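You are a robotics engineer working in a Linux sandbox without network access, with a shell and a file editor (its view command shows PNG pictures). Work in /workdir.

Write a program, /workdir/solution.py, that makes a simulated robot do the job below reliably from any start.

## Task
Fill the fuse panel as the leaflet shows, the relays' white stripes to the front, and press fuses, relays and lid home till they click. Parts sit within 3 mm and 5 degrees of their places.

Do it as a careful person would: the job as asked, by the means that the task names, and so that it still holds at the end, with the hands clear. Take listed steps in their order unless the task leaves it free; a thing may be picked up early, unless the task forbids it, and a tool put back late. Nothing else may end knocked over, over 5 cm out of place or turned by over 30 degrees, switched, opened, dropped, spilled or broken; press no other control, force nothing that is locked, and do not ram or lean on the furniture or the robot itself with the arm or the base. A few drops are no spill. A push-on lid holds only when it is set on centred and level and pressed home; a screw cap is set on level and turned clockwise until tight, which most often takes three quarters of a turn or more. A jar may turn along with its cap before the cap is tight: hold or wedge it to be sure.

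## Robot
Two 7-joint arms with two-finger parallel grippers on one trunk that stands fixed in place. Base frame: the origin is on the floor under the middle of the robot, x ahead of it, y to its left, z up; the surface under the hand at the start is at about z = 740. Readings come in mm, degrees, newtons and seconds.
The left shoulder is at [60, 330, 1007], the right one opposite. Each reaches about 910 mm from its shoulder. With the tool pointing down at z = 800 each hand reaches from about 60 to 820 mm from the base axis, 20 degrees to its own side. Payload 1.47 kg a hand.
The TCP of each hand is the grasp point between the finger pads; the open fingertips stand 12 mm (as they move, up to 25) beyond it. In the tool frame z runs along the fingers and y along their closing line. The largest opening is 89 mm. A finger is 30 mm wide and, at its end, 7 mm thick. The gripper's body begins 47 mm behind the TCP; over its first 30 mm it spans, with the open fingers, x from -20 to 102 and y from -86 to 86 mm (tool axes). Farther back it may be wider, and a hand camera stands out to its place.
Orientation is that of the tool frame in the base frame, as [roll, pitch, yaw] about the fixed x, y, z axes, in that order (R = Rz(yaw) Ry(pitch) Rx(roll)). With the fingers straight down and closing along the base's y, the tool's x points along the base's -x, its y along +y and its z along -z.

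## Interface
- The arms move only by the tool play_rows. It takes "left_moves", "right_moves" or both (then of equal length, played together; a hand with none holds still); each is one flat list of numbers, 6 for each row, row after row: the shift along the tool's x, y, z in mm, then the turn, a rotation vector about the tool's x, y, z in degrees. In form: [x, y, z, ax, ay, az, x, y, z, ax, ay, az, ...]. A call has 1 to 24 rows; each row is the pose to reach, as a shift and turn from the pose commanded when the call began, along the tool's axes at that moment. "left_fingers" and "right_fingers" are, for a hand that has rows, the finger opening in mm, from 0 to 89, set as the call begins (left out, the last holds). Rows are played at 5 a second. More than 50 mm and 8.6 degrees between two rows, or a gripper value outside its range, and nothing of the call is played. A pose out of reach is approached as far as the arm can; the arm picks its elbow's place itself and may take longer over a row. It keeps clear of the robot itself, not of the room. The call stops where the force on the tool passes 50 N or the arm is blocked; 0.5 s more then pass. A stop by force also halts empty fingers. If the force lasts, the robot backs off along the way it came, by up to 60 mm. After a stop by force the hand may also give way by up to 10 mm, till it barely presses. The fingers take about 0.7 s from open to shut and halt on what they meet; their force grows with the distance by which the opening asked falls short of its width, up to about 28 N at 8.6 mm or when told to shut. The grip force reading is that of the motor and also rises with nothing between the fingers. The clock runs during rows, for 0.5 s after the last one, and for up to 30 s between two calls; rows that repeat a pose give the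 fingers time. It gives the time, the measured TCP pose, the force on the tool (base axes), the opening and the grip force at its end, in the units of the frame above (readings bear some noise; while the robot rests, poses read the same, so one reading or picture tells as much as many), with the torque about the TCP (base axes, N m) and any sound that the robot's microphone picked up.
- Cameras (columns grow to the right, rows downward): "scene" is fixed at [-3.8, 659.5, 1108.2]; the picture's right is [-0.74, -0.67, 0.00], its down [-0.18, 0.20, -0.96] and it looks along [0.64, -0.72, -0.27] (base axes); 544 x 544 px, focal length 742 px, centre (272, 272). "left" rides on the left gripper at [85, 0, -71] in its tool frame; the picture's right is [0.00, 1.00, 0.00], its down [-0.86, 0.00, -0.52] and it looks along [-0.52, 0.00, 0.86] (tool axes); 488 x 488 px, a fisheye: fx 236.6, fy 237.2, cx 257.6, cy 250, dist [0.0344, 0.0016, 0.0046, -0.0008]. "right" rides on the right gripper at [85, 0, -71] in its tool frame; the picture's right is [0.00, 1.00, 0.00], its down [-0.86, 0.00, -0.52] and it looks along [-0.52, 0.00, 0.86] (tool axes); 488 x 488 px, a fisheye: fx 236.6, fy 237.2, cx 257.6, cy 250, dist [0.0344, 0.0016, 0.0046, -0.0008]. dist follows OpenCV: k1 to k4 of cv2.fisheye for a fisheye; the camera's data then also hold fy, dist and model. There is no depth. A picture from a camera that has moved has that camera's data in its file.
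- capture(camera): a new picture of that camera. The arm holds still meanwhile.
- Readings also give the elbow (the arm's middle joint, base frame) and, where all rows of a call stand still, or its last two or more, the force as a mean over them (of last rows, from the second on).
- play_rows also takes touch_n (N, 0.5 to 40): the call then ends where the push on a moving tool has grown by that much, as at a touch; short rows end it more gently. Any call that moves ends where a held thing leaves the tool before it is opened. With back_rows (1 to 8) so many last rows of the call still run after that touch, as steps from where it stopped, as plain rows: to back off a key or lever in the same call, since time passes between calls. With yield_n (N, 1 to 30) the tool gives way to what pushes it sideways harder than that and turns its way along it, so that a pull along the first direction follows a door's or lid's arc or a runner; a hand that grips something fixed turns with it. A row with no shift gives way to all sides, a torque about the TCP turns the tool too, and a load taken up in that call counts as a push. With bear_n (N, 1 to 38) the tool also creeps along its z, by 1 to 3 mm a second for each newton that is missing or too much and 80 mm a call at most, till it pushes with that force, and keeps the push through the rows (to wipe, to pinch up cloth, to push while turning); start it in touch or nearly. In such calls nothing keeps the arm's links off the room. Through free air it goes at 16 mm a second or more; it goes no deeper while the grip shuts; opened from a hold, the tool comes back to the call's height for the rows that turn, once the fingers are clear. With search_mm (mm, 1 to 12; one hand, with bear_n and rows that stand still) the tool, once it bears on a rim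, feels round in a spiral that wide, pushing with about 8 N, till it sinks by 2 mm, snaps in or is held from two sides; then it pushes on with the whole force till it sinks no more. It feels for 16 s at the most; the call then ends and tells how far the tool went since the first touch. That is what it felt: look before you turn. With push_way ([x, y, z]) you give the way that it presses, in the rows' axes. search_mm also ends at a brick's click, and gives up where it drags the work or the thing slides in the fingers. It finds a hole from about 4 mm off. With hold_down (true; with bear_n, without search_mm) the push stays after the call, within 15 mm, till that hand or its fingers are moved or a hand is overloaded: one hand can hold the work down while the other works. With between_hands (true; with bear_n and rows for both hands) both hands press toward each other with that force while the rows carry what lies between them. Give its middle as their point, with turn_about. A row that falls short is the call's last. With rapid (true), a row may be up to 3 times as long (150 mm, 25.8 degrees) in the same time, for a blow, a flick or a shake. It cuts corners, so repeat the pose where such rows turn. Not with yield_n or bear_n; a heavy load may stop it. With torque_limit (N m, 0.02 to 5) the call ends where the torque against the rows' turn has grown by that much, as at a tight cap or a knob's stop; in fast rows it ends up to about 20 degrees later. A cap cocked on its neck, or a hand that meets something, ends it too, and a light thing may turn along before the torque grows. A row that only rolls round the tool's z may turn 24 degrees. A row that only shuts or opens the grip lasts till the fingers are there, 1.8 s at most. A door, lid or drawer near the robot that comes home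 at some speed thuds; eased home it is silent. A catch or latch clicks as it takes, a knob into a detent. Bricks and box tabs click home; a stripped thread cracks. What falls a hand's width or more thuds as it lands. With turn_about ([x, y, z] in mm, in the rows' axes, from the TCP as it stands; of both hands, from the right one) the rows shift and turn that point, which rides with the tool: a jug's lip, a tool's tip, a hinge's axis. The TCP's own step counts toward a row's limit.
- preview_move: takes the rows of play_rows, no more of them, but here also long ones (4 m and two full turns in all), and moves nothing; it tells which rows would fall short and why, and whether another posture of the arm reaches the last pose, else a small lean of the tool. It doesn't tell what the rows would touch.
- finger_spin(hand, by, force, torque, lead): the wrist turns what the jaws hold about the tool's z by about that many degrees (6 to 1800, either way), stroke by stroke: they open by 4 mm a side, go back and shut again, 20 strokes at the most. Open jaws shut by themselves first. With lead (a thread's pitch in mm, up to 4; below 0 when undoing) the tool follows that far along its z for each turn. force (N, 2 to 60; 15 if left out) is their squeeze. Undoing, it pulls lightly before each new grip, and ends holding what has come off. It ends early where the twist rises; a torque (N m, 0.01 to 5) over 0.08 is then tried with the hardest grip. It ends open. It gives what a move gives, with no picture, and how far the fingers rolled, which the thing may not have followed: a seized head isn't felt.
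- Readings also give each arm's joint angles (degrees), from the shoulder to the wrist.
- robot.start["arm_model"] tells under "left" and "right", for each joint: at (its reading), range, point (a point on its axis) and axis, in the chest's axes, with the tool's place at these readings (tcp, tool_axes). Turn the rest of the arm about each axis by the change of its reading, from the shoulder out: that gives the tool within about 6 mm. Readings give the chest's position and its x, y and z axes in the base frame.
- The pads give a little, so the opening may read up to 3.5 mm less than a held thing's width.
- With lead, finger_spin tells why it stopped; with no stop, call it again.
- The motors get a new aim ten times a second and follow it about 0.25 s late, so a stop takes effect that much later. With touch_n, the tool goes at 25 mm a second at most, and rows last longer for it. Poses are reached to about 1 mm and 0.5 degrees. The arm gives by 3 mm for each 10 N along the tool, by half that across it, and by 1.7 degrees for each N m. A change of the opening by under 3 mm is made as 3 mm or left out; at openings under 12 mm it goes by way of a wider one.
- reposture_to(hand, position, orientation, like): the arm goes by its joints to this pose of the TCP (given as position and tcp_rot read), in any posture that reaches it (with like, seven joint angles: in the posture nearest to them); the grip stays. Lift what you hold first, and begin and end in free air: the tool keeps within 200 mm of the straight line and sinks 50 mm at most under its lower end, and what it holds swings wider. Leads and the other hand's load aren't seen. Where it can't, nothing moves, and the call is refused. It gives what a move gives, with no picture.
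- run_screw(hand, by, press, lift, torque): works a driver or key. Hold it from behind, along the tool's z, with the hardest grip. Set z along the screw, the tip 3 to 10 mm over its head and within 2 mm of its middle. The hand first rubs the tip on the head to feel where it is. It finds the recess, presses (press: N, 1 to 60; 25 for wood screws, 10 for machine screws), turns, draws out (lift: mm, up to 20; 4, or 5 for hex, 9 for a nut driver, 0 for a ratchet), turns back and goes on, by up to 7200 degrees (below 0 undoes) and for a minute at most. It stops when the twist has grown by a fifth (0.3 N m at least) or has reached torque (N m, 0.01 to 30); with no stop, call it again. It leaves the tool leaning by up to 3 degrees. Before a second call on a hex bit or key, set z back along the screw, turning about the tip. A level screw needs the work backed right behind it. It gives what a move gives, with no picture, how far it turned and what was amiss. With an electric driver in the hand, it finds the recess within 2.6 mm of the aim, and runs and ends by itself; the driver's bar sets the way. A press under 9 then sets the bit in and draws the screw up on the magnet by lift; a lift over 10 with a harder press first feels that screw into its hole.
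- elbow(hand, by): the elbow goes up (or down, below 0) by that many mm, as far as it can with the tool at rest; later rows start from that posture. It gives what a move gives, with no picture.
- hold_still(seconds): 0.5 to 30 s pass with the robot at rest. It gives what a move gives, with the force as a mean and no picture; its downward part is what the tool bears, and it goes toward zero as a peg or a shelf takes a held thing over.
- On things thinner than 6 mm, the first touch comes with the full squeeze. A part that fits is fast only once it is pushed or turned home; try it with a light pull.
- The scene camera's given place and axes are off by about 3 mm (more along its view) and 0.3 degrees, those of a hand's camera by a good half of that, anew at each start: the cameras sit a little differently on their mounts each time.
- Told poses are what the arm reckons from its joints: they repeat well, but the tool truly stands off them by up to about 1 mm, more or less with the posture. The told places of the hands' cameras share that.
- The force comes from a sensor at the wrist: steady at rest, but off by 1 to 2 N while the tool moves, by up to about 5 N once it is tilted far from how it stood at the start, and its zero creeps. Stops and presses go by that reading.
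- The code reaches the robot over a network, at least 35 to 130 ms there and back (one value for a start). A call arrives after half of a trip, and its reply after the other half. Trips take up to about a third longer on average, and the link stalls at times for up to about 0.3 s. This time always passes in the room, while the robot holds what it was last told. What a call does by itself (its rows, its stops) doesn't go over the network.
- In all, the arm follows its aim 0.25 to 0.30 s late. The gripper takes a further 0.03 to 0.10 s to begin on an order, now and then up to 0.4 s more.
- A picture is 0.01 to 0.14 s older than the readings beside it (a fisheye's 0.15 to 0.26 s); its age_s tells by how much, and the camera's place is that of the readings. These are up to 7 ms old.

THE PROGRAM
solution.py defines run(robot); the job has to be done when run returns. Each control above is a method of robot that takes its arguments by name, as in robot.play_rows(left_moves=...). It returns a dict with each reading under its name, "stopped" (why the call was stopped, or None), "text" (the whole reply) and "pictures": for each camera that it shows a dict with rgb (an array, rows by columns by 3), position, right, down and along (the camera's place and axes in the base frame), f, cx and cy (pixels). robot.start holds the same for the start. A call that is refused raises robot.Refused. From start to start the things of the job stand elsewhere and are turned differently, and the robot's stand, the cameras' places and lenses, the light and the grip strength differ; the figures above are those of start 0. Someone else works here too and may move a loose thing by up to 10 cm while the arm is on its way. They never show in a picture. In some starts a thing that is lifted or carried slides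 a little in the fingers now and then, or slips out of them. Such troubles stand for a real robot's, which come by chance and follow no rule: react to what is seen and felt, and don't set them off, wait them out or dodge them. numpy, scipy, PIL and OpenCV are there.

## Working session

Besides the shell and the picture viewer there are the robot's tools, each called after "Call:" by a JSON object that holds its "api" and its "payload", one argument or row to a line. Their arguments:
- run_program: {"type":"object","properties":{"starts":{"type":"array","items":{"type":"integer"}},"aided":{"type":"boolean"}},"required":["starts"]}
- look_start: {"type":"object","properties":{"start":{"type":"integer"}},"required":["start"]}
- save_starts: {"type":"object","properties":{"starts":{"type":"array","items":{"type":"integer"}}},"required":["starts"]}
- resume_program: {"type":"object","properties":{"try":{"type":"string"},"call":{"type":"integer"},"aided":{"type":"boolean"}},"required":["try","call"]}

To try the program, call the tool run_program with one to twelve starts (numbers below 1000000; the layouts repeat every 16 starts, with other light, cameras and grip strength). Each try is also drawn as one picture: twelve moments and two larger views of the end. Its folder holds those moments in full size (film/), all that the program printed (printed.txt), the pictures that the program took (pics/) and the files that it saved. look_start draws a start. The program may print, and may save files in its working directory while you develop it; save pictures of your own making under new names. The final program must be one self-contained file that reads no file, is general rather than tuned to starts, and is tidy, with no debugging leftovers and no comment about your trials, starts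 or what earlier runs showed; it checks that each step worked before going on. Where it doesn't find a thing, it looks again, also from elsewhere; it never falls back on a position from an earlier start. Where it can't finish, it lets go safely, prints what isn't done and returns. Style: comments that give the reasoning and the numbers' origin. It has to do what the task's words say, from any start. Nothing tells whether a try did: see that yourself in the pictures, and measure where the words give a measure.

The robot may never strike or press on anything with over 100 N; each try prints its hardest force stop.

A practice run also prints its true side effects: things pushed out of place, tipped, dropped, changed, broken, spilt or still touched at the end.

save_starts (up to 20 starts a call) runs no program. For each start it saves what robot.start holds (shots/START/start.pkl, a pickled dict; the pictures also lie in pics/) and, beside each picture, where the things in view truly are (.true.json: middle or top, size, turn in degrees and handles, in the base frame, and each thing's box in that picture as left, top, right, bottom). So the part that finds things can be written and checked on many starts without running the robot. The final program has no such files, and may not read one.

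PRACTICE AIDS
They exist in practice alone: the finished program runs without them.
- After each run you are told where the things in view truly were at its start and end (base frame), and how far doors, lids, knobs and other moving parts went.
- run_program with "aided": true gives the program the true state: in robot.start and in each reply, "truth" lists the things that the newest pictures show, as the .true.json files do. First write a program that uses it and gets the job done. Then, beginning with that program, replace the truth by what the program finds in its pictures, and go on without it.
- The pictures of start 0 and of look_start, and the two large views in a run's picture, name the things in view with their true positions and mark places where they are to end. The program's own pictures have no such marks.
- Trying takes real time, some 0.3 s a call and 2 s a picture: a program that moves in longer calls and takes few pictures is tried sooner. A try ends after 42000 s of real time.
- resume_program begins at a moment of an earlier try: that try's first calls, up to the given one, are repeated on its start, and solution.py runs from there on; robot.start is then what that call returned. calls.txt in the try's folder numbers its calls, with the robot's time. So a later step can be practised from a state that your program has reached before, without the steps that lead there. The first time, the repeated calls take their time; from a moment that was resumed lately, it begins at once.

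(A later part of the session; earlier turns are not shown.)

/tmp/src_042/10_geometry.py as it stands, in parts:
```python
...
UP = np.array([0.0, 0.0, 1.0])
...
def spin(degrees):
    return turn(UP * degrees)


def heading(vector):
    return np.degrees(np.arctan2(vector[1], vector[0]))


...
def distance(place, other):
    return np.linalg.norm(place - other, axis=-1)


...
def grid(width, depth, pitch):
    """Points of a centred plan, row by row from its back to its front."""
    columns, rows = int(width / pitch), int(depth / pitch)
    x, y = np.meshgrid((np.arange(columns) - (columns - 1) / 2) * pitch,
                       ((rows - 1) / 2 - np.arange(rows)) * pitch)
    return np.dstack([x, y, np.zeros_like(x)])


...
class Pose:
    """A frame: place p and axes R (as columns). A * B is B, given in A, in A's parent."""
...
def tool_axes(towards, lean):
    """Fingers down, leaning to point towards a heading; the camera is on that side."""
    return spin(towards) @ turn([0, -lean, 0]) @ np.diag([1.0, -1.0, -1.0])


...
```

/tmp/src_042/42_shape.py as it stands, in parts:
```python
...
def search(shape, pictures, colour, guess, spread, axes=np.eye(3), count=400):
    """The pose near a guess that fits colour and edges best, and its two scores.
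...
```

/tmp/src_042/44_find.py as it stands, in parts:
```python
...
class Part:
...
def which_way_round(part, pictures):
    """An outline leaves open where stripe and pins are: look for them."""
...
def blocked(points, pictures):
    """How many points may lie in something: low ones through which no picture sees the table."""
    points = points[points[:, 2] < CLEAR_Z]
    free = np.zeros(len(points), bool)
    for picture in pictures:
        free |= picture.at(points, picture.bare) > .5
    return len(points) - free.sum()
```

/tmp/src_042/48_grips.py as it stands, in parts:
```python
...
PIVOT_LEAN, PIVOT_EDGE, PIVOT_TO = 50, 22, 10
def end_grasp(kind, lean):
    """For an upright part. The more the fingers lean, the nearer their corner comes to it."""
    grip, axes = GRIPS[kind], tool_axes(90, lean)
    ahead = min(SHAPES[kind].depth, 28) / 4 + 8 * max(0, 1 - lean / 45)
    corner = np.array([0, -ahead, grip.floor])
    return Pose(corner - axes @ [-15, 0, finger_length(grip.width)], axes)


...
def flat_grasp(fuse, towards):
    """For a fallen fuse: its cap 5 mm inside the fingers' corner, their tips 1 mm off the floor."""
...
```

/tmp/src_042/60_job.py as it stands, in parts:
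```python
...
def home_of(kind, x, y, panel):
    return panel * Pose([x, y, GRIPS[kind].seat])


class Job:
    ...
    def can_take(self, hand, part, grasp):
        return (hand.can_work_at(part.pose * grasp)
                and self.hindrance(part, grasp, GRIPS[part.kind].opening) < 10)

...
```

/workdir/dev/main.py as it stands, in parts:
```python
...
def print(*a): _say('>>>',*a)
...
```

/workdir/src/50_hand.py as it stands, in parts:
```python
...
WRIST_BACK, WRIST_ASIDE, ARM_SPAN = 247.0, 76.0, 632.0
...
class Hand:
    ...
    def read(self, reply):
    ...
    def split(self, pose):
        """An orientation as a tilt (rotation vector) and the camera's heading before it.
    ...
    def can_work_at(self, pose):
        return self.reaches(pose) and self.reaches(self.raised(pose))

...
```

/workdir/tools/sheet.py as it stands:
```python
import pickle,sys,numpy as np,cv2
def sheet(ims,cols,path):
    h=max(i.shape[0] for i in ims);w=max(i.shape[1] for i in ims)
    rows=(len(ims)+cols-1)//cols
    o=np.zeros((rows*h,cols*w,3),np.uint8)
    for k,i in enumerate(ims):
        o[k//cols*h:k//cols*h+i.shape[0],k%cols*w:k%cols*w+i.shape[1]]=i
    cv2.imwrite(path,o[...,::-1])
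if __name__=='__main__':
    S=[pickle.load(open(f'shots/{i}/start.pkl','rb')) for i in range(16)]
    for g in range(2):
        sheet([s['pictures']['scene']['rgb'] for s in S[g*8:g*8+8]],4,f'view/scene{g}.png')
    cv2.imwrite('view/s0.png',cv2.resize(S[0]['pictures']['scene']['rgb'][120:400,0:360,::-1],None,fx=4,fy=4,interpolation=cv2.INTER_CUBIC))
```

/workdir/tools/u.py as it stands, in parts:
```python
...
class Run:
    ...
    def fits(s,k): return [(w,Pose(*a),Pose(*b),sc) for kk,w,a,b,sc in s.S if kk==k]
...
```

View /tmp/o.png

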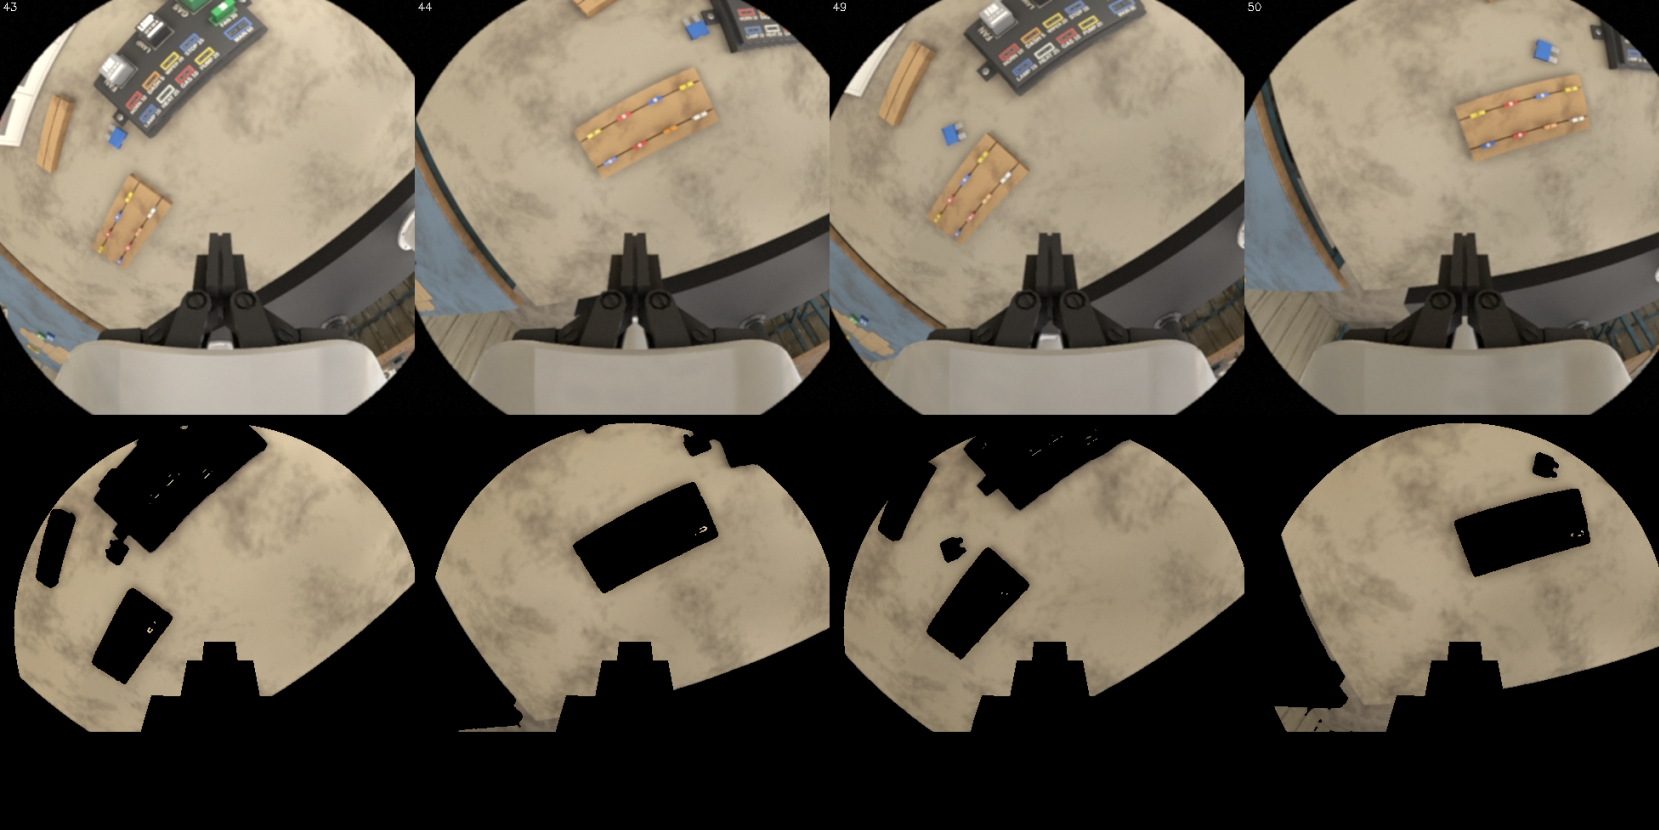

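```bash
cd /workdir; cat > /tmp/a.py <<'E'
exec(open('/workdir/tools/u.py').read())
R=Run('043_start408')
def mkhand(name,panel):
    h=Hand.__new__(Hand); h.name=name; h.side=1 if name=='left' else -1; h.shoulder=np.array([60.,330.*h.side,1007]); h.panel=panel; h.load=None; return h
panel=Pose([640,-130,776],spin(-90))
job=Job.__new__(Job); job.hands=[mkhand('right',panel),mkhand('left',panel)]; job.panel=panel; job.seated=[]; job.failed=[]
pose=R.fits(48)[-1][2]; 
fuse=Part('maxi','blue',pose); print(pose.p,pose.R)
fuse=which_way_round(fuse,[R[46],R[47],R[48]]); print(fuse.pose.R[:,2],heading(fuse.pose.R[:,2]))
seating=home_of('maxi',75,-38.5,panel)*end_grasp('maxi',PIVOT_TO)
print('able',[h.name for h in job.hands if h.can_work_at(seating)])
across=heading(fuse.pose.R[:,2])
for h in job.hands:
    for a in (0,180):
        g=flat_grasp(fuse,across+a); t=fuse.pose*g
        print(h.name,a,job.can_take(h,fuse,g),h.split(t)[1:],distance(fuse.middle,h.shoulder))
pics=[R[49],R[50]]
room=grid(70,70,10).reshape(-1,3)+12*UP
for x in range(430,640,35): print(x,''.join('#' if blocked(room+[x,y,740],pics) else '.' for y in range(-540,330,35)))
E
python3 /tmp/a.py
```

```text
[611.014 105.851 744.71 ] [[ 0.918  0.    -0.396]
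 [-0.396 -0.    -0.918]
 [-0.     1.    -0.   ]]
[0.396 0.918 0.   ] 66.65573645712999
able ['right']
right 0 False (np.float64(66.65573645712999), np.float64(38.6691990024699)) 741.077773353777
right 180 False (np.float64(-113.34426354287004), np.float64(38.6691990024699)) 741.077773353777
left 0 True (np.float64(66.65573645713002), np.float64(-21.317962232620893)) 650.0011962593243
left 180 True (np.float64(-113.34426354287001), np.float64(-21.317962232620893)) 650.0011962593243
430 #########................
465 #########.......#######..
500 ##########......########.
535 ###########.....########.
570 ########################.
605 ####################.....
```

```bash
cd /workdir; grep -n -A24 "def shift_fuse" /tmp/src_041/60_job.py; grep -n -A22 "def which_way_round" /tmp/src_041/44_find.py; grep -c "no free place" runs/*/trace.txt | grep -v ':0'; grep -c "shift_fuse" runs/*/trace.txt | grep -v ':0'; cat src/42_shape.py
```

```text
521:    def shift_fuse(self, fuse, able):
522-        """Lay a fallen fuse down anew, so that one of these hands can take it from its cap's side."""
523-        across = heading(fuse.pose.R[:, 2])
524-        grasps = [(hand, flat_grasp(fuse, across + angle)) for hand in self.hands for angle in (0, 180)]
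525-        grasps = [(hand, grasp) for hand, grasp in grasps if self.can_take(hand, fuse, grasp)]
526-        if not grasps:
527-            return self.free_up(fuse)
528-        hand, grasp = min(grasps, key=lambda option: np.linalg.norm(fuse.middle - option[0].shoulder))
529-        opening = GRIPS[fuse.kind].opening
530-
531-        def choices(spot):
532-            for towards in range(-120, 121, 30):
533-                after = fuse.placed(spot + UP * fuse.shape.depth / 2, spin(towards + 90) @ LYING)
534-                pose = after.pose * grasp
535-                for taker in able:
536-                    yield pose.R, [(hand, pose, opening), (taker, after.pose * flat_grasp(after, towards), opening)]
537-
538-        spot, axes = self.free_spot(fuse.middle, self.look_round(hand, fuse), choices)
539-        self.pick(hand, fuse, grasp)
540-        self.put_down(hand, spot, axes)
541-        hand.unwind()
542-
543-    def recover(self):
544-        """After a trouble: no load in the hands, and the fingers clear of everything."""
545-        for hand in self.hands:
246:def which_way_round(part, pictures):
247-    """An outline leaves open where stripe and pins are: look for them."""
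248-    turns = [spin(angle) @ part.pose.R for angle in (0, 90, 180, 270)]
249-    # On its pins, a relay has its middle 24.6 mm above the table; else it is 13.7 mm.
250-    if part.kind == "relay" and part.middle[2] > TABLE_Z + 19:
251-        upright = max((part.placed(part.middle, axes) for axes in turns),
252-                      key=lambda relay: stripe_contrast(relay, pictures))
253-        if stripe_contrast(upright, pictures) > .12:     # a stripe gives 0.3 to 1, a plain face 0
254-            return upright
255-    options = [axes @ LYING for axes in turns] if part.kind == "relay" else [part.pose.R, part.pose.R @ UPTURNED]
256-    lying = max((part.placed(part.middle, axes) for axes in options),
257-                key=lambda tried: pins_shown(tried, pictures))
258-    if part.kind == "relay" and pins_shown(lying, pictures) < .38:    # pins give 0.55 or more
259-        return part.placed(part.middle, part.pose.R @ UPTURNED)
260-    return lying
261-
262-
263-def blocked(points, pictures):
264-    """How many points may lie in something: low ones through which no picture sees the table."""
265-    points = points[points[:, 2] < CLEAR_Z]
266-    free = np.zeros(len(points), bool)
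267-    for picture in pictures:
268-        free |= picture.sample(picture.project(points), picture.bare) > .5
runs/043_start408/trace.txt:18
runs/038_start200/trace.txt:15
runs/038_start201/trace.txt:17
runs/038_start202/trace.txt:29
runs/038_start203/trace.txt:21
runs/038_start204/trace.txt:1
runs/038_start205/trace.txt:5
runs/038_start206/trace.txt:16
runs/038_start207/trace.txt:11
runs/039_start300/trace.txt:3
runs/039_start301/trace.txt:9
runs/039_start303/trace.txt:1
runs/039_start304/trace.txt:5
runs/039_start305/trace.txt:4
runs/039_start306/trace.txt:5
runs/039_start307/trace.txt:2
runs/041_start338/trace.txt:2
runs/043_start408/trace.txt:19


# ---------------------------------------------------------------------- shapes

class Shape:
    """A part's body as a tapering block, with its origin in the middle of its underside.

    foot and top are (width, depth); pins is the length of what sticks out below.
    marks are further straight edges, each as its two ends.
    """

    def __init__(self, foot, top, height, pins, marks=()):
        self.width, self.depth = top
        self.height, self.pins = height, pins
        self.middle = UP * height / 2
        self.corners = corners = np.array([[x * width / 2, y * depth / 2, z]
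                                           for (width, depth), z in ((foot, 0), (top, height))
                                           for x, y in ((-1, -1), (1, -1), (1, 1), (-1, 1))])
        sides, ends, faces = [], [], []
        for i in range(4):
            after, before = (i + 1) % 4, (i - 1) % 4
            sides.append(corners[[i, after, after + 4, i + 4]])
            ends += [corners[[i, after]], corners[[i + 4, after + 4]], corners[[i, i + 4]]]
            faces += [(i, 4), (i, 5), (i, before)]
        self.ends = np.array(ends + list(marks), float)
        self.faces = np.array(faces)             # the two that meet in each of the 12 edges
        quads = np.array(sides + [corners[:4], corners[4:]])
        self.normals = unit(np.array([np.cross(b - a, d - a) for a, b, _, d in sides] + [-UP, UP]))
        self.offsets = (self.normals * quads[:, 0]).sum(1)
        # Points on each face, off its middle and its rim, where no lettering is.
        self.patches = .6 * quads + .4 * quads.mean(1, keepdims=True)

    def scores(self, places, axes, picture, image, reach):
        """For many poses: the step in likeness across the outline, and the edges' contrast.

        The image holds the likeness and the three log colours; it is read at reach mm to
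        either side of each edge. Both scores go up to about 1.
        """
        eye = np.einsum("nij,ni->nj", axes, picture.pose.p - places)
        middles, spans = self.ends[:12].mean(1), self.ends[:12, 1] - self.ends[:12, 0]
        facing = (eye @ self.normals.T - self.offsets) / np.linalg.norm(eye, axis=1, keepdims=True)
        facing = facing[:, self.faces]
        across = np.cross(spans, unit(eye[:, None] - middles))
        inward = (across * self.normals[self.faces].sum(1)).sum(-1, keepdims=True) < 0
        outward = np.where(inward, -1, 1) * unit(across)
        on_edge = middles[:, None] + np.linspace(-.39, .39, 4)[:, None] * spans[:, None]
        points = on_edge[:, :, None] + outward[:, :, None, None] * [[-reach], [reach]]
        points = points.reshape(len(places), -1, 3) @ axes.swapaxes(1, 2) + places[:, None]
        values = picture.at(points, image).reshape(-1, 12, 4, 2, 4)
        step = values[..., 0, :] - values[..., 1, :]
        seen = np.isfinite(step[..., 0]).mean(-1)
        # A true edge steps the same way all along it, by 0.2 to 1; soft shadows give 0.1.
        contrast = seen * np.tanh(2 * np.linalg.norm(step[..., 1:].mean(2), axis=-1))
        length = np.linalg.norm(across, axis=-1)
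        outline = length * (facing.prod(-1) < 0)
        inner = length * ramp(facing.min(-1), .1, .35)       # unless it merges with the outline
        total = (outline * (.25 + .75 * seen)).sum(1)        # what is hidden counts little
        return ((outline * np.nan_to_num(step[..., 0]).mean(-1)).sum(1) / total,
                ((outline + inner) * contrast).sum(1) / total)

    def shows(self, points, eye):
        """Whether the lines from these points to the eye miss the body."""
        rate = unit(eye - points) @ self.normals.T
        meet = (self.offsets - .15 - points @ self.normals.T) / np.where(rate == 0, 1e-9, rate)
        enters = np.where(rate < 0, meet, 0).max(-1)
        return enters > np.where(rate >= 0, meet, np.inf).min(-1)


def blade_tips(middle, width, length):
    return [[(side * middle + end * width / 2, 0, -length) for end in (-1, 1)] for side in (-1, 1)]


STRIPE = [(-11.3, -12, 26.2), (11.3, -12, 26.2), (11.3, -8, 26.2), (-11.3, -8, 26.2)]
SHAPES = {
    "relay": Shape((27.4, 27.4), (27.4, 27.4), 26.2, 11.5,
                   [(STRIPE[i - 1], STRIPE[i]) for i in range(4)]),
    "maxi": Shape((28.2, 6.2), (29.2, 8.9), 21.5, 12.6, blade_tips(8, 8.2, 12.6)),
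    "blade": Shape((18.1, 3.5), (19.1, 5.1), 12.3, 6.5, blade_tips(4.65, 5.2, 6.5)),
    "lid": Shape((217, 119), (217, 119), 45, 0),
    # These two are obstacles: with a margin, but not on top, where fingers may rest.
    "panel": Shape((217, 119), (217, 119), PANEL_Z - TABLE_Z - 1.5, 0),
    "cable": Shape((34, 76), (22, 66), 28, 0)}
WEIGHTS = np.array([1, 2])     # of the two scores: a glaring or shaded face has edges but no colour


def search(shape, pictures, colour, guess, spread, axes=np.eye(3), count=400):
    """The pose near a guess that fits colour and edges best, and its two scores.

    spread is the guess's uncertainty: shifts along these axes (mm) and turns of the body
    about them (degrees). Each round draws poses round the best of the last, and looks
    nearer to the edges, in the end at about a pixel from them.
    """
    spread, middle = np.array(spread, float), guess.at(shape.middle)
    images = []
    for picture in pictures:
        # Fill in lettering and stripe, which are up to a fifth of the body wide.
        size = int(shape.depth / 5 * picture.focal[0] / distance(middle, picture.pose.p)) | 1
        like = likeness(picture, colour)
        filled = cv2.morphologyEx(np.nan_to_num(like), cv2.MORPH_CLOSE, np.ones((size, size)))
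        images.append(np.dstack([np.maximum(like, filled), picture.colours]))
    random = np.random.default_rng(0)
    drawn = random.normal(size=(count, 6)) * spread
    for reach in np.geomspace(np.clip(2 * spread[0] - 2.5, 1.5, min(.4 * shape.depth, 10)), .9, 8):
        turns = turn(drawn[:, 3:] @ axes.T) @ guess.R
        places = middle + drawn[:, :3] @ axes.T - turns @ shape.middle
        scores = np.mean([shape.scores(places, turns, picture, image, reach)
                          for picture, image in zip(pictures, images)], 0)
        order = np.argsort(.03 * ((drawn / (spread + 1e-6)) ** 2).sum(1) - WEIGHTS @ scores)
        best = drawn[order[:count // 12]]
        drawn = best[random.integers(len(best) // 2, size=count // 2)]
        scatter = np.minimum(.6 * best.std(0) + .03 * spread, spread)
        drawn += random.normal(size=drawn.shape) * scatter
        drawn[:2] = best[0], np.zeros(6)
    return Pose(places[order[0]], turns[order[0]]), scores[:, order[0]]


def find_edges(shape, picture, pose, middles, spans):
    """Where pieces of a shape's edges really show: their pixels, and their weighted normals."""
    offsets, slope = np.arange(-3.2, 3.21, .2), np.linspace(-1, 1, 9)        # across, in pixels
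    points = middles[:, None] + np.linspace(-1, 1, 5)[:, None] * spans[:, None]
    pixels = picture.project(pose.at(points))
    along = pixels[:, -1] - pixels[:, 0]
    normals = unit(along)[:, ::-1] * [-1, 1]
    profiles = picture.sample(pixels[:, None] + offsets[:, None, None] * normals[:, None, None])
    profiles = profiles.mean(2)
    windows = np.lib.stride_tricks.sliding_window_view(profiles, len(slope), 1)
    contrast = np.linalg.norm(windows @ slope, axis=-1)
    best, fraction, peaked = peaks(contrast)
    found = pixels[:, 2] + (offsets[4 + best] + .2 * fraction)[:, None] * normals
    strength = contrast.max(1) / (profiles.mean((1, 2)) + 20)
    good = (peaked & shape.shows(middles, pose.inverse().at(picture.pose.p))
            & (picture.sample(pixels[:, 2], picture.clear) > .5))
    # A long and strong edge is good to 0.3 pixels.
    weight = good * ramp(strength, .15, .8) * ramp(np.linalg.norm(along, axis=1), 0, 8) / .3
    return found, normals * weight[:, None]


def refine(shape, pictures, pose, prior, spread, axes=np.eye(3)):
    """Fit the shape's edges to the pictures' own, to a fraction of a pixel.

    The fit is drawn towards a prior pose that is good to spread (as in search).
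    """
    spread, middle = np.maximum(spread, 1e-3), prior.at(shape.middle)
    spans = shape.ends[:, 1] - shape.ends[:, 0]
    # Each edge counts as two halves, so that its direction tells too.
    middles = np.concatenate([shape.ends.mean(1) + end * spans for end in (-.21, .21)])
    spans = np.concatenate([spans, spans]) * .18

    def posed(x):
        turned = turn(axes @ (x[3:] * spread[3:])) @ prior.R
        return Pose(middle + axes @ (x[:3] * spread[:3]) - turned @ shape.middle, turned)

    def misfit(x, seen):
        points = posed(x).at(middles)
        edges = np.concatenate([((picture.project(points) - found) * normals).sum(1)
                                for picture, (found, normals) in zip(pictures, seen)])
        # Some edges found are of other things, so great errors count less and less.
        return np.append(x, np.sign(edges) * 1.5 * np.sqrt(np.log1p((edges / 1.5) ** 2)))

    x = np.append((pose.at(shape.middle) - middle) @ axes, turn_vector(pose.R @ prior.R.T) @ axes)
    x /= spread
    for _ in range(2):
        seen = [find_edges(shape, picture, pose, middles, spans) for picture in pictures]
        x = least_squares(misfit, x, max_nfev=15, args=(seen,)).x
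        pose = posed(x)
    return pose
```

```bash
cd /workdir; for s in 402 409 410 411 412 413 414 415; do echo == $s; grep -E ">>>|shift_fuse|free_up|survey [1-9]|miss|end real| ! " runs/043_start$s/trace.txt | cut -c1-150; done; tail -22 dev/main.py | head -0; cat dev/stress.py
```

```text
== 402
[224 320s] >>> black relay: it slipped out of the fingers
[289 417s] >>> black relay: it slipped out of the fingers
[356 519s]    ! right right hand out of reach, approached as far as the arm can: row 5 (row 5: joint 5 at its end (1 is at the shoulder); short by 6.0
[357 520s]    ! right right hand out of reach, approached as far as the arm can: row 3 (row 3: the arm would meet the robot's body; short by 4.0 mm an
[357 520s] >>> black relay: the table is not where it should be set down
[445 642s] >>> green relay: it slipped out of the fingers
[451 652s] survey 1
[615 880s] >>> green relay: it slipped out of the fingers
[1329 1786s] end real 1473 pictures 188 step ('lid', 'dark', 0, 0)
== 409
[110 168s] >>> grey relay: it slipped out of the fingers
[137 207s] >>> grey relay: the fingers met something on the way down
[164 248s] >>> grey relay: the fingers met something on the way down
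[190 286s] >>> grey relay: the fingers met something on the way down
[216 324s] >>> grey relay: the fingers met something on the way down
[234 347s] free_up
[323 482s] >>> grey relay: it slipped out of the fingers
[367 546s]    ! right right hand out of reach, approached as far as the arm can: row 5 (row 5: joint 5 at its end (1 is at the shoulder); short by 3.0
[367 546s] >>> grey relay: the table is not where it should be set down
[838 1212s] >>> blue maxi: it slipped out of the fingers
[864 1257s] >>> blue maxi: it slipped out of the fingers
[978 1400s] press miss xy 0.8 0.7 | 4.2/4 4.2/5 4.2/8 4.2/10 4.2/2 4.2/10 side 2.6 drift 0.7 true 679 -46 786 t6
[1466 1964s] >>> dark lid: it slipped out of the fingers
[1518 2028s] end real 1590 pictures 204 step ('lid', 'dark', 0, 0)
== 410
[1088 1322s] end real 1092 pictures 122 step ('lid', 'dark', 0, 0)
== 411
[277 364s] press miss xy -0.1 -0.0 | 11.2/3 11.2/5 11.2/6 11.2/8 11.2/10 11.1/12 11.1/3 11.1/17 side 3.1 drift 0.7 true 628 -154 793 t0
[293 379s] press miss xy 0.3 -0.3 | 11.6/2 11.6/5 11.6/7 11.6/9 11.6/10 11.6/14 11.6/17 side 2.1 drift 0.9 true 629 -155 793 t1
[309 393s] press miss xy 0.3 0.5 | 11.6/2 11.6/5 11.6/6 11.6/9 11.6/9 11.6/14 11.6/16 side 3.0 drift 0.5 true 627 -155 793 t1
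[325 408s] press miss xy -0.5 -0.3 | 11.6/3 11.2/4 11.2/5 11.2/7 11.2/9 11.2/13 11.2/17 side 2.5 drift 1.0 true 627 -156 793 t1
[919 1170s] end real 1004 pictures 100 step ('lid', 'dark', 0, 0)
== 412
[896 1136s] end real 939 pictures 95 step ('lid', 'dark', 0, 0)
== 413
[126 182s] >>> black relay: it slipped out of the fingers
[487 658s] press miss xy 0.3 -0.8 | 9.3/2 9.4/5 9.4/7 9.4/8 9.4/10 9.4/10 side 1.8 drift 1.4 true 625 -31 786 t1
[959 1225s] end real 1008 pictures 105 step ('lid', 'dark', 0, 0)
== 414
[161 212s] press miss xy -0.0 0.3 | 13.1/5 13.1/6 13.1/9 13.1/11 13.1/12 13.1/16 13.1/16 side 2.3 drift 1.1 true 667 -30 795 t0
[360 484s] press miss xy 0.3 0.1 | 10.1/2 10.1/4 10.1/6 10.1/8 10.1/10 10.2/12 10.2/16 side 2.5 drift 1.5 true 628 -105 791 t1
[991 1239s] end real 1022 pictures 109 step ('lid', 'dark', 0, 0)
== 415
[66 102s] >>> grey relay: it is no longer where it was seen
[1148 1398s] end real 1162 pictures 122 step ('lid', 'dark', 0, 0)

# ---- stress: let go of some parts once near the panel
_rng=np.random.default_rng(); _DROP={}
_seat=Job.seat
def _seat2(job,hand,x,y,doubt):
    step=_G['step']
    if step[0]!='lid' and not _DROP.get(step) and (step[0]!='blade' or _rng.random()<.45):
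        _DROP[step]=True; load=hand.load; u=_rng.random()
        porch=job.porch(hand,x); hover=(home_of(load.kind,x,y,hand.panel)*load.pose.inverse()).moved(UP*(GRIPS[load.kind].entry+14))
        top=hand.raised(hover)
        if u<.7: how='approach'; goal=Pose(porch.p+_rng.uniform(.35,1)*(top.p-porch.p),porch.R)
        elif u<.85: how='hover'; goal=hover
        else: how='lift'; goal=hand.pose.moved(UP*_rng.uniform(0,30))
        hand.travel(goal)
        hand.lost_at=hand.pose.at(load.middle); hand.load=None
        hand.grip(hand.width+5); hand.play([hand.pose.moved(UP*z) for z in (10,20,30,30)]); hand.grip(0)
        raise Trouble('DROP '+how)
    _DROP[step]=True
    return _seat(job,hand,x,y,doubt)
Job.seat=_seat2
_inst3=Job.install
def _install3(job,*step):
    r=_G['r']; r.calls=r.n+650
    _inst3(job,*step)
Job.install=_install3
def run(robot):
    _G['r']=Guard(robot,7000,4200); t0=time.time()
    try: _run(_G['r'])
    except BaseException: _say(traceback.format_exc()[-700:]); raise
    finally: _say('end real %.0f'%(time.time()-t0),'pictures',_G.get('k'),'step',_G.get('step'))
```

```bash
cd /workdir; for r in 043_start402 043_start409 042_start407; do echo == $r; grep -B4 -A5 "table is not" runs/$r/trace.txt | cut -c1-330; done; grep -c "table is not" runs/0[34]*/trace.txt | grep -v ':0'
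```

```text
== 043_start402
[339 485s] examine [60, 61, 62] 467 -292 (1.8 1.8) sure 1.00 at 466.7 -289.1 753.4 yaw -25 tilt 90 | err -0.3 0.9 -0.6 yaw 65.0 tilt 90
[352 508s] picked #65 right lean -30 head -115 (2.6) w 27.9 at 467.4 -288.9 753.8 yaw -25 tilt 90 | err 0.4 1.1 -28.2 yaw -25.0 tilt 90 q -12 4 7 147 60 33 58
[356 519s]    ! right right hand out of reach, approached as far as the arm can: row 5 (row 5: joint 5 at its end (1 is at the shoulder); short by 6.0 mm and 0.0 degrees) at 449 -229 796 lean 60 head 15 q -59 -67 110 164 176 49 -102 elbow -42 -67 1103
[357 520s]    ! right right hand out of reach, approached as far as the arm can: row 3 (row 3: the arm would meet the robot's body; short by 4.0 mm and 0.0 degrees) at 449 -229 796 lean 60 head 15 q -59 -68 110 164 176 49 -102 elbow -43 -67 1101
[357 520s] >>> black relay: the table is not where it should be set down
[364 534s] put down 500 -155 lean 55 head 22 q -56 -63 92 156 145 44 -92
[380 554s] examine [66, 67, 68] 498 -156 (2.1 2.1) sure 1.00 at 497.5 -156.3 759.8 yaw -158 tilt 0 | err -0.5 0.7 0.8 yaw -158.0 tilt 0
[387 570s] picked #69 right lean 10 head -68 (2.8) w 27.9 at 497.8 -157.0 759.0 yaw -158 tilt 0 | err -0.2 -0.0 -28.0 yaw -158.0 tilt 1 q -80 -73 92 122 68 72 50
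[391 575s] measure #70 (2.4) tip moved -0.2 0.1 0.3 turn 0.1 0.2 -0.1 at 489.1 -179.7 835.2 yaw -90 tilt 0 | err 0.1 0.3 0.2 yaw -90.0 tilt 1
[395 581s]   panel #71 ('0.0 -0.7 -0.4', np.float64(-0.03))
== 043_start409
[323 482s]   lost at 536 -380 842 right stopped in row 6 (right hand): the held thing left the tool; the commanded pose is now the measured one
[344 505s] examine [65, 66, 67] 553 -435 (1.2 1.2) sure 1.00 at 554.0 -434.7 757.9 yaw -84 tilt 180
[362 534s] picked #71 right lean -30 head 96 (1.7 1.8) w 28.1 at 554.1 -435.2 759.4 yaw -85 tilt 180 | err -0.9 -0.2 -27.6 yaw 96.0 tilt 180 q -26 24 26 121 -57 50 -54
[367 546s]    ! right right hand out of reach, approached as far as the arm can: row 5 (row 5: joint 5 at its end (1 is at the shoulder); short by 3.0 mm and 1.0 degrees) at 484 -431 772 lean 60 head -13 q 66 -78 -115 157 -176 51 94 elbow -15 -615 1049
[367 546s] >>> grey relay: the table is not where it should be set down
[374 561s] put down 570 -400 lean 55 head -8 q 76 -72 -95 148 -143 48 83
[390 579s] examine [72, 73, 74] 565 -401 (1.3 1.3) sure 1.00 at 561.4 -399.5 753.4 yaw 82 tilt 90 | err -1.6 0.5 -0.6 yaw 172.0 tilt 90
[403 600s] picked #77 right lean 5 head -8 (1.4) w 28.1 at 562.7 -399.8 753.3 yaw 82 tilt 90 | err -0.3 0.2 -28.7 yaw -91.0 tilt 90 q 105 -54 -104 119 -66 59 42
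[410 614s] put down 500 -400 lean 5 head -9 q 85 -48 -87 132 -59 61 42
[426 633s] examine [78, 79, 80] 495 -401 (1.4 1.3) sure 1.00 at 492.5 -399.7 753.8 yaw 81 tilt 90 | err -1.5 0.3 -0.2 yaw 171.0 tilt 90
== 042_start407
[149 200s] examine [21, 22, 23] 474 -382 (1.8 1.8) sure 1.00 at 472.8 -383.7 753.7 yaw 155 tilt 90 | err -0.2 0.3 -0.3 yaw -116.0 tilt 90
[162 222s] picked #26 right lean -30 head 65 (2.7) w 28.1 at 472.1 -384.1 753.4 yaw 154 tilt 90 | err -0.9 -0.1 -28.6 yaw 161.0 tilt 90 q 28 19 -23 125 -22 55 -44
[166 232s]    ! right right hand out of reach, approached as far as the arm can: row 5 (row 5: joint 5 at its end (1 is at the shoulder); short by 7.0 mm and 0.0 degrees) at 447 -331 797 lean 60 head 0 q 63 -81 -116 166 -176 49 83 elbow -30 -613 1030
[167 234s]    ! right right hand out of reach, approached as far as the arm can: row 6 (row 6: joint 5 at its end (1 is at the shoulder); short by 3.0 mm and 1.0 degrees) at 449 -331 792 lean 59 head 0 q 62 -86 -119 166 -176 49 77 elbow -39 -611 1004
[167 234s] >>> black relay: the table is not where it should be set down
[169 238s] >>> While clearing the right hand: it slipped out of the fingers
[190 262s] examine [28, 29, 30] 511 -424 (1.9 1.9) sure 1.00 at 505.2 -424.1 755.3 yaw -87 tilt 90 | err 0.2 -0.1 1.3 yaw 165.0 tilt 90
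[203 283s] picked #33 right lean 5 head 3 (2.3) w 28.1 at 505.7 -423.9 754.8 yaw -88 tilt 90 | err 0.7 1.1 -28.2 yaw 3.0 tilt 90 q 87 -75 -89 131 -81 77 34
[205 288s] >>> black relay: it slipped out of the fingers
[205 288s]   lost at 500 -470 839 right stopped in row 12 (right hand): the held thing left the tool; the commanded pose is now the measured one
[221 306s] examine [34, 35, 36] 502 -468 (1.7 1.6) sure 1.00 at 502.6 -470.9 754.3 yaw -159 tilt 90 | err 0.6 0.1 0.3 yaw 121.0 tilt 90
[234 330s] picked #39 right lean -30 head 110 (2.7) w 28.1 at 502.4 -471.0 753.8 yaw -159 tilt 90 | err 0.4 -1.0 -28.2 yaw -131.0 tilt 90 q 94 -70 -91 137 -103 91 -57
[239 343s]    ! right right hand out of reach, approached as far as the arm can: row 8 (row 8: joint 5 at its end (1 is at the shoulder); short by 3.0 mm and 1.0 degrees) at 482 -397 776 lean 59 head -10 q 67 -80 -115 158 -175 51 90 elbow -10 -618 1038
[239 343s] >>> black relay: the table is not where it should be set down
[246 358s] put down 570 -470 lean 55 head -15 q 71 -75 -96 146 -143 50 81
[261 377s] examine [40, 41, 42] 566 -470 (1.8 1.8) sure 1.00 at 568.0 -468.5 758.8 yaw -15 tilt 0 | err -0.0 0.5 -0.2 yaw -15.0 tilt 0
[268 393s] picked #43 right lean 10 head 75 (2.3) w 28.1 at 567.9 -468.9 758.6 yaw -15 tilt 0 | err -0.1 0.1 -29.4 yaw -15.0 tilt 0 q 96 -79 -92 108 -72 79 -52
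[275 406s] measure #44 (2.3) tip moved 0.5 0.0 0.9 turn 0.0 -1.2 -0.0 at 490.7 -29.0 837.1 yaw -90 tilt 1 | err 0.7 0.0 1.1 yaw -90.0 tilt 1
[279 412s]   panel #45 ('0.3 0.1 0.1', np.float64(-0.03))
runs/038_start201/trace.txt:40
runs/038_start204/trace.txt:1
runs/038_start205/trace.txt:6
runs/039_start306/trace.txt:1
runs/042_start407/trace.txt:2
runs/043_start402/trace.txt:1
runs/043_start409/trace.txt:1
```

```bash
cd /workdir; cat > /tmp/a.py <<'E'
exec(open('/workdir/tools/u.py').read())
import re
rows=[]
def span(p,lean,head,side):
    f=tool_axes(head,lean)[:,2]; w=np.array(p)-WRIST_BACK*f-[60,330*side,1007]; l=w@f
    return np.hypot(l,distance(w,l*f)-WRIST_ASIDE), np.linalg.norm(w), np.hypot(*w[:2])
for f in sorted(glob.glob('/workdir/runs/0[34]*/trace.txt')):
    if '038_start201' in f: continue
    side=-1
    for l in open(f):
        m=re.search(r'picked #\d+ (\w+)',l)
        if m: side=1 if m.group(1)=='left' else -1
        m=re.search(r'put down (-?\d+) (-?\d+) lean (-?\d+) head (-?\d+) q (.*)',l)
        if m and int(m.group(3))>45:
            x,y,le,h=map(int,m.groups()[:4]); p=np.array([x,y,759])-21*tool_axes(h,le)[:,2]
            rows.append((*span(p,le,h,side),'ok',x,y,le,h,m.group(5)))
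        m=re.search(r'out of reach.* at (-?\d+) (-?\d+) (\d+) lean (-?\d+) head (-?\d+) q (.*) elbow',l)
        if m and int(m.group(4))>45:
            x,y,z,le,h=map(int,m.groups()[:5]); rows.append((*span([x,y,760],le,h,side),'BAD',x,y,le,h,m.group(6)))
rows.sort(); print(len(rows))
for r in rows[:48]: print('%.0f %.0f %.0f'%r[:3],*r[3:])
print([round(r[0]) for r in rows[48:]]); print([r for r in rows[48:] if r[3]=='BAD'][:5])
E
python3 /tmp/a.py
```

```text
114
189 245 217 ok 430 -435 60 14 41 -61 -92 177 8 -20 -87
190 246 218 ok 430 -225 60 46 10 -16 -12 167 112 41 -150
206 261 235 ok 465 -330 60 30 -43 -13 26 164 114 49 -147
206 261 235 ok 465 -330 60 30 13 -13 -31 162 113 39 -153
207 262 236 ok 465 -295 60 -25 -62 -79 84 168 -53 -32 127
208 262 236 ok 465 -295 60 35 6 -12 -18 162 114 40 -151
219 213 173 BAD 447 -331 60 0 63 -81 -116 166 -176 49 83
220 220 199 ok 465 -435 55 -15 -78 -50 83 164 149 35 -106
223 214 177 BAD 449 -331 59 0 62 -86 -119 166 -176 49 77
224 279 254 ok 430 -120 60 60 100 -74 -86 166 46 -28 -118
224 279 254 ok 430 -120 60 60 11 -8 3 159 115 44 -150
232 224 187 BAD 448 -431 60 -14 -86 -73 112 164 175 50 -95
233 225 188 BAD 449 -229 60 15 -59 -67 110 164 176 49 -102
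233 225 188 BAD 449 -229 60 15 -59 -68 110 164 176 49 -102
235 225 190 BAD 449 -431 59 -15 -88 -69 112 163 176 50 -99
238 291 268 ok 465 -505 60 7 49 -62 -96 167 12 -24 -86
239 230 194 BAD 415 -531 60 -30 43 -75 -114 162 -176 50 94
247 237 208 ok 500 -330 60 0 122 -36 -119 169 14 -71 -33
248 300 278 ok 465 125 60 3 -9 -4 50 154 -117 39 152
248 238 209 ok 465 -505 60 -23 105 -32 -126 169 12 -71 -26
255 306 284 ok 500 -470 60 12 -1 -2 -30 152 117 41 -151
255 306 284 ok 500 -470 60 12 -35 -2 4 153 117 42 -150
255 247 216 BAD 482 -397 59 -10 67 -80 -115 158 -175 51 90
256 248 220 ok 500 -225 60 13 -58 -69 95 161 156 48 -92
256 248 220 ok 500 -225 60 13 83 -76 -97 162 -155 49 84
256 248 220 ok 500 -225 60 13 85 -70 -95 161 -156 47 92
257 249 222 ok 465 125 60 -27 97 -80 -98 162 -155 51 81
262 256 229 ok 430 55 60 -37 111 -62 -94 159 -156 44 99
262 271 254 ok 500 -155 55 22 -56 -63 92 156 145 44 -92
263 256 230 ok 500 -470 60 -18 -58 27 43 165 9 -67 -20
264 254 222 BAD 484 -431 60 -13 66 -78 -115 157 -176 51 94
265 317 295 ok 465 -85 60 61 19 0 -2 151 117 42 -150
267 319 298 ok 535 -330 60 30 -2 0 -11 150 117 42 -149
267 320 305 ok 535 -330 55 -30 17 1 -8 147 -114 34 144
271 267 241 ok 500 -155 60 22 64 27 -44 164 -9 -65 21
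272 324 304 ok 535 -260 60 -22 16 1 5 149 -117 41 149
272 324 304 ok 535 -260 60 -22 20 1 1 149 -117 42 149
273 268 243 ok 535 -330 60 0 -47 30 50 163 12 -66 -25
273 268 243 ok 535 -330 60 0 50 32 -54 163 -13 -66 28
276 273 248 ok 535 -400 60 -8 36 29 -47 162 -10 -64 23
276 273 248 ok 535 -260 60 8 -38 31 50 162 11 -65 -25
276 273 248 ok 535 -260 60 8 52 29 -47 162 -11 -65 23
280 332 312 ok 465 55 60 -4 27 3 20 148 -118 42 149
281 279 254 ok 535 -435 60 -12 -58 31 49 161 12 -65 -25
281 279 254 ok 535 -225 60 12 56 29 -47 161 -11 -64 23
282 280 255 ok 500 -120 60 26 68 29 -46 161 -11 -64 23
282 280 255 ok 500 -120 60 26 69 29 -47 161 -11 -64 23
284 282 257 ok 465 55 60 -34 81 32 -51 160 -12 -65 27
[288, 288, 288, 288, 288, 294, 295, 295, 296, 297, 298, 298, 299, 301, 301, 302, 306, 307, 307, 307, 308, 308, 315, 315, 315, 315, 316, 316, 316, 318, 324, 326, 329, 329, 332, 332, 332, 332, 332, 332, 332, 332, 334, 334, 334, 334, 334, 335, 337, 337, 338, 338, 342, 343, 343, 343, 358, 358, 369, 370, 380, 382, 392, 398, 402, 557]
[]
```

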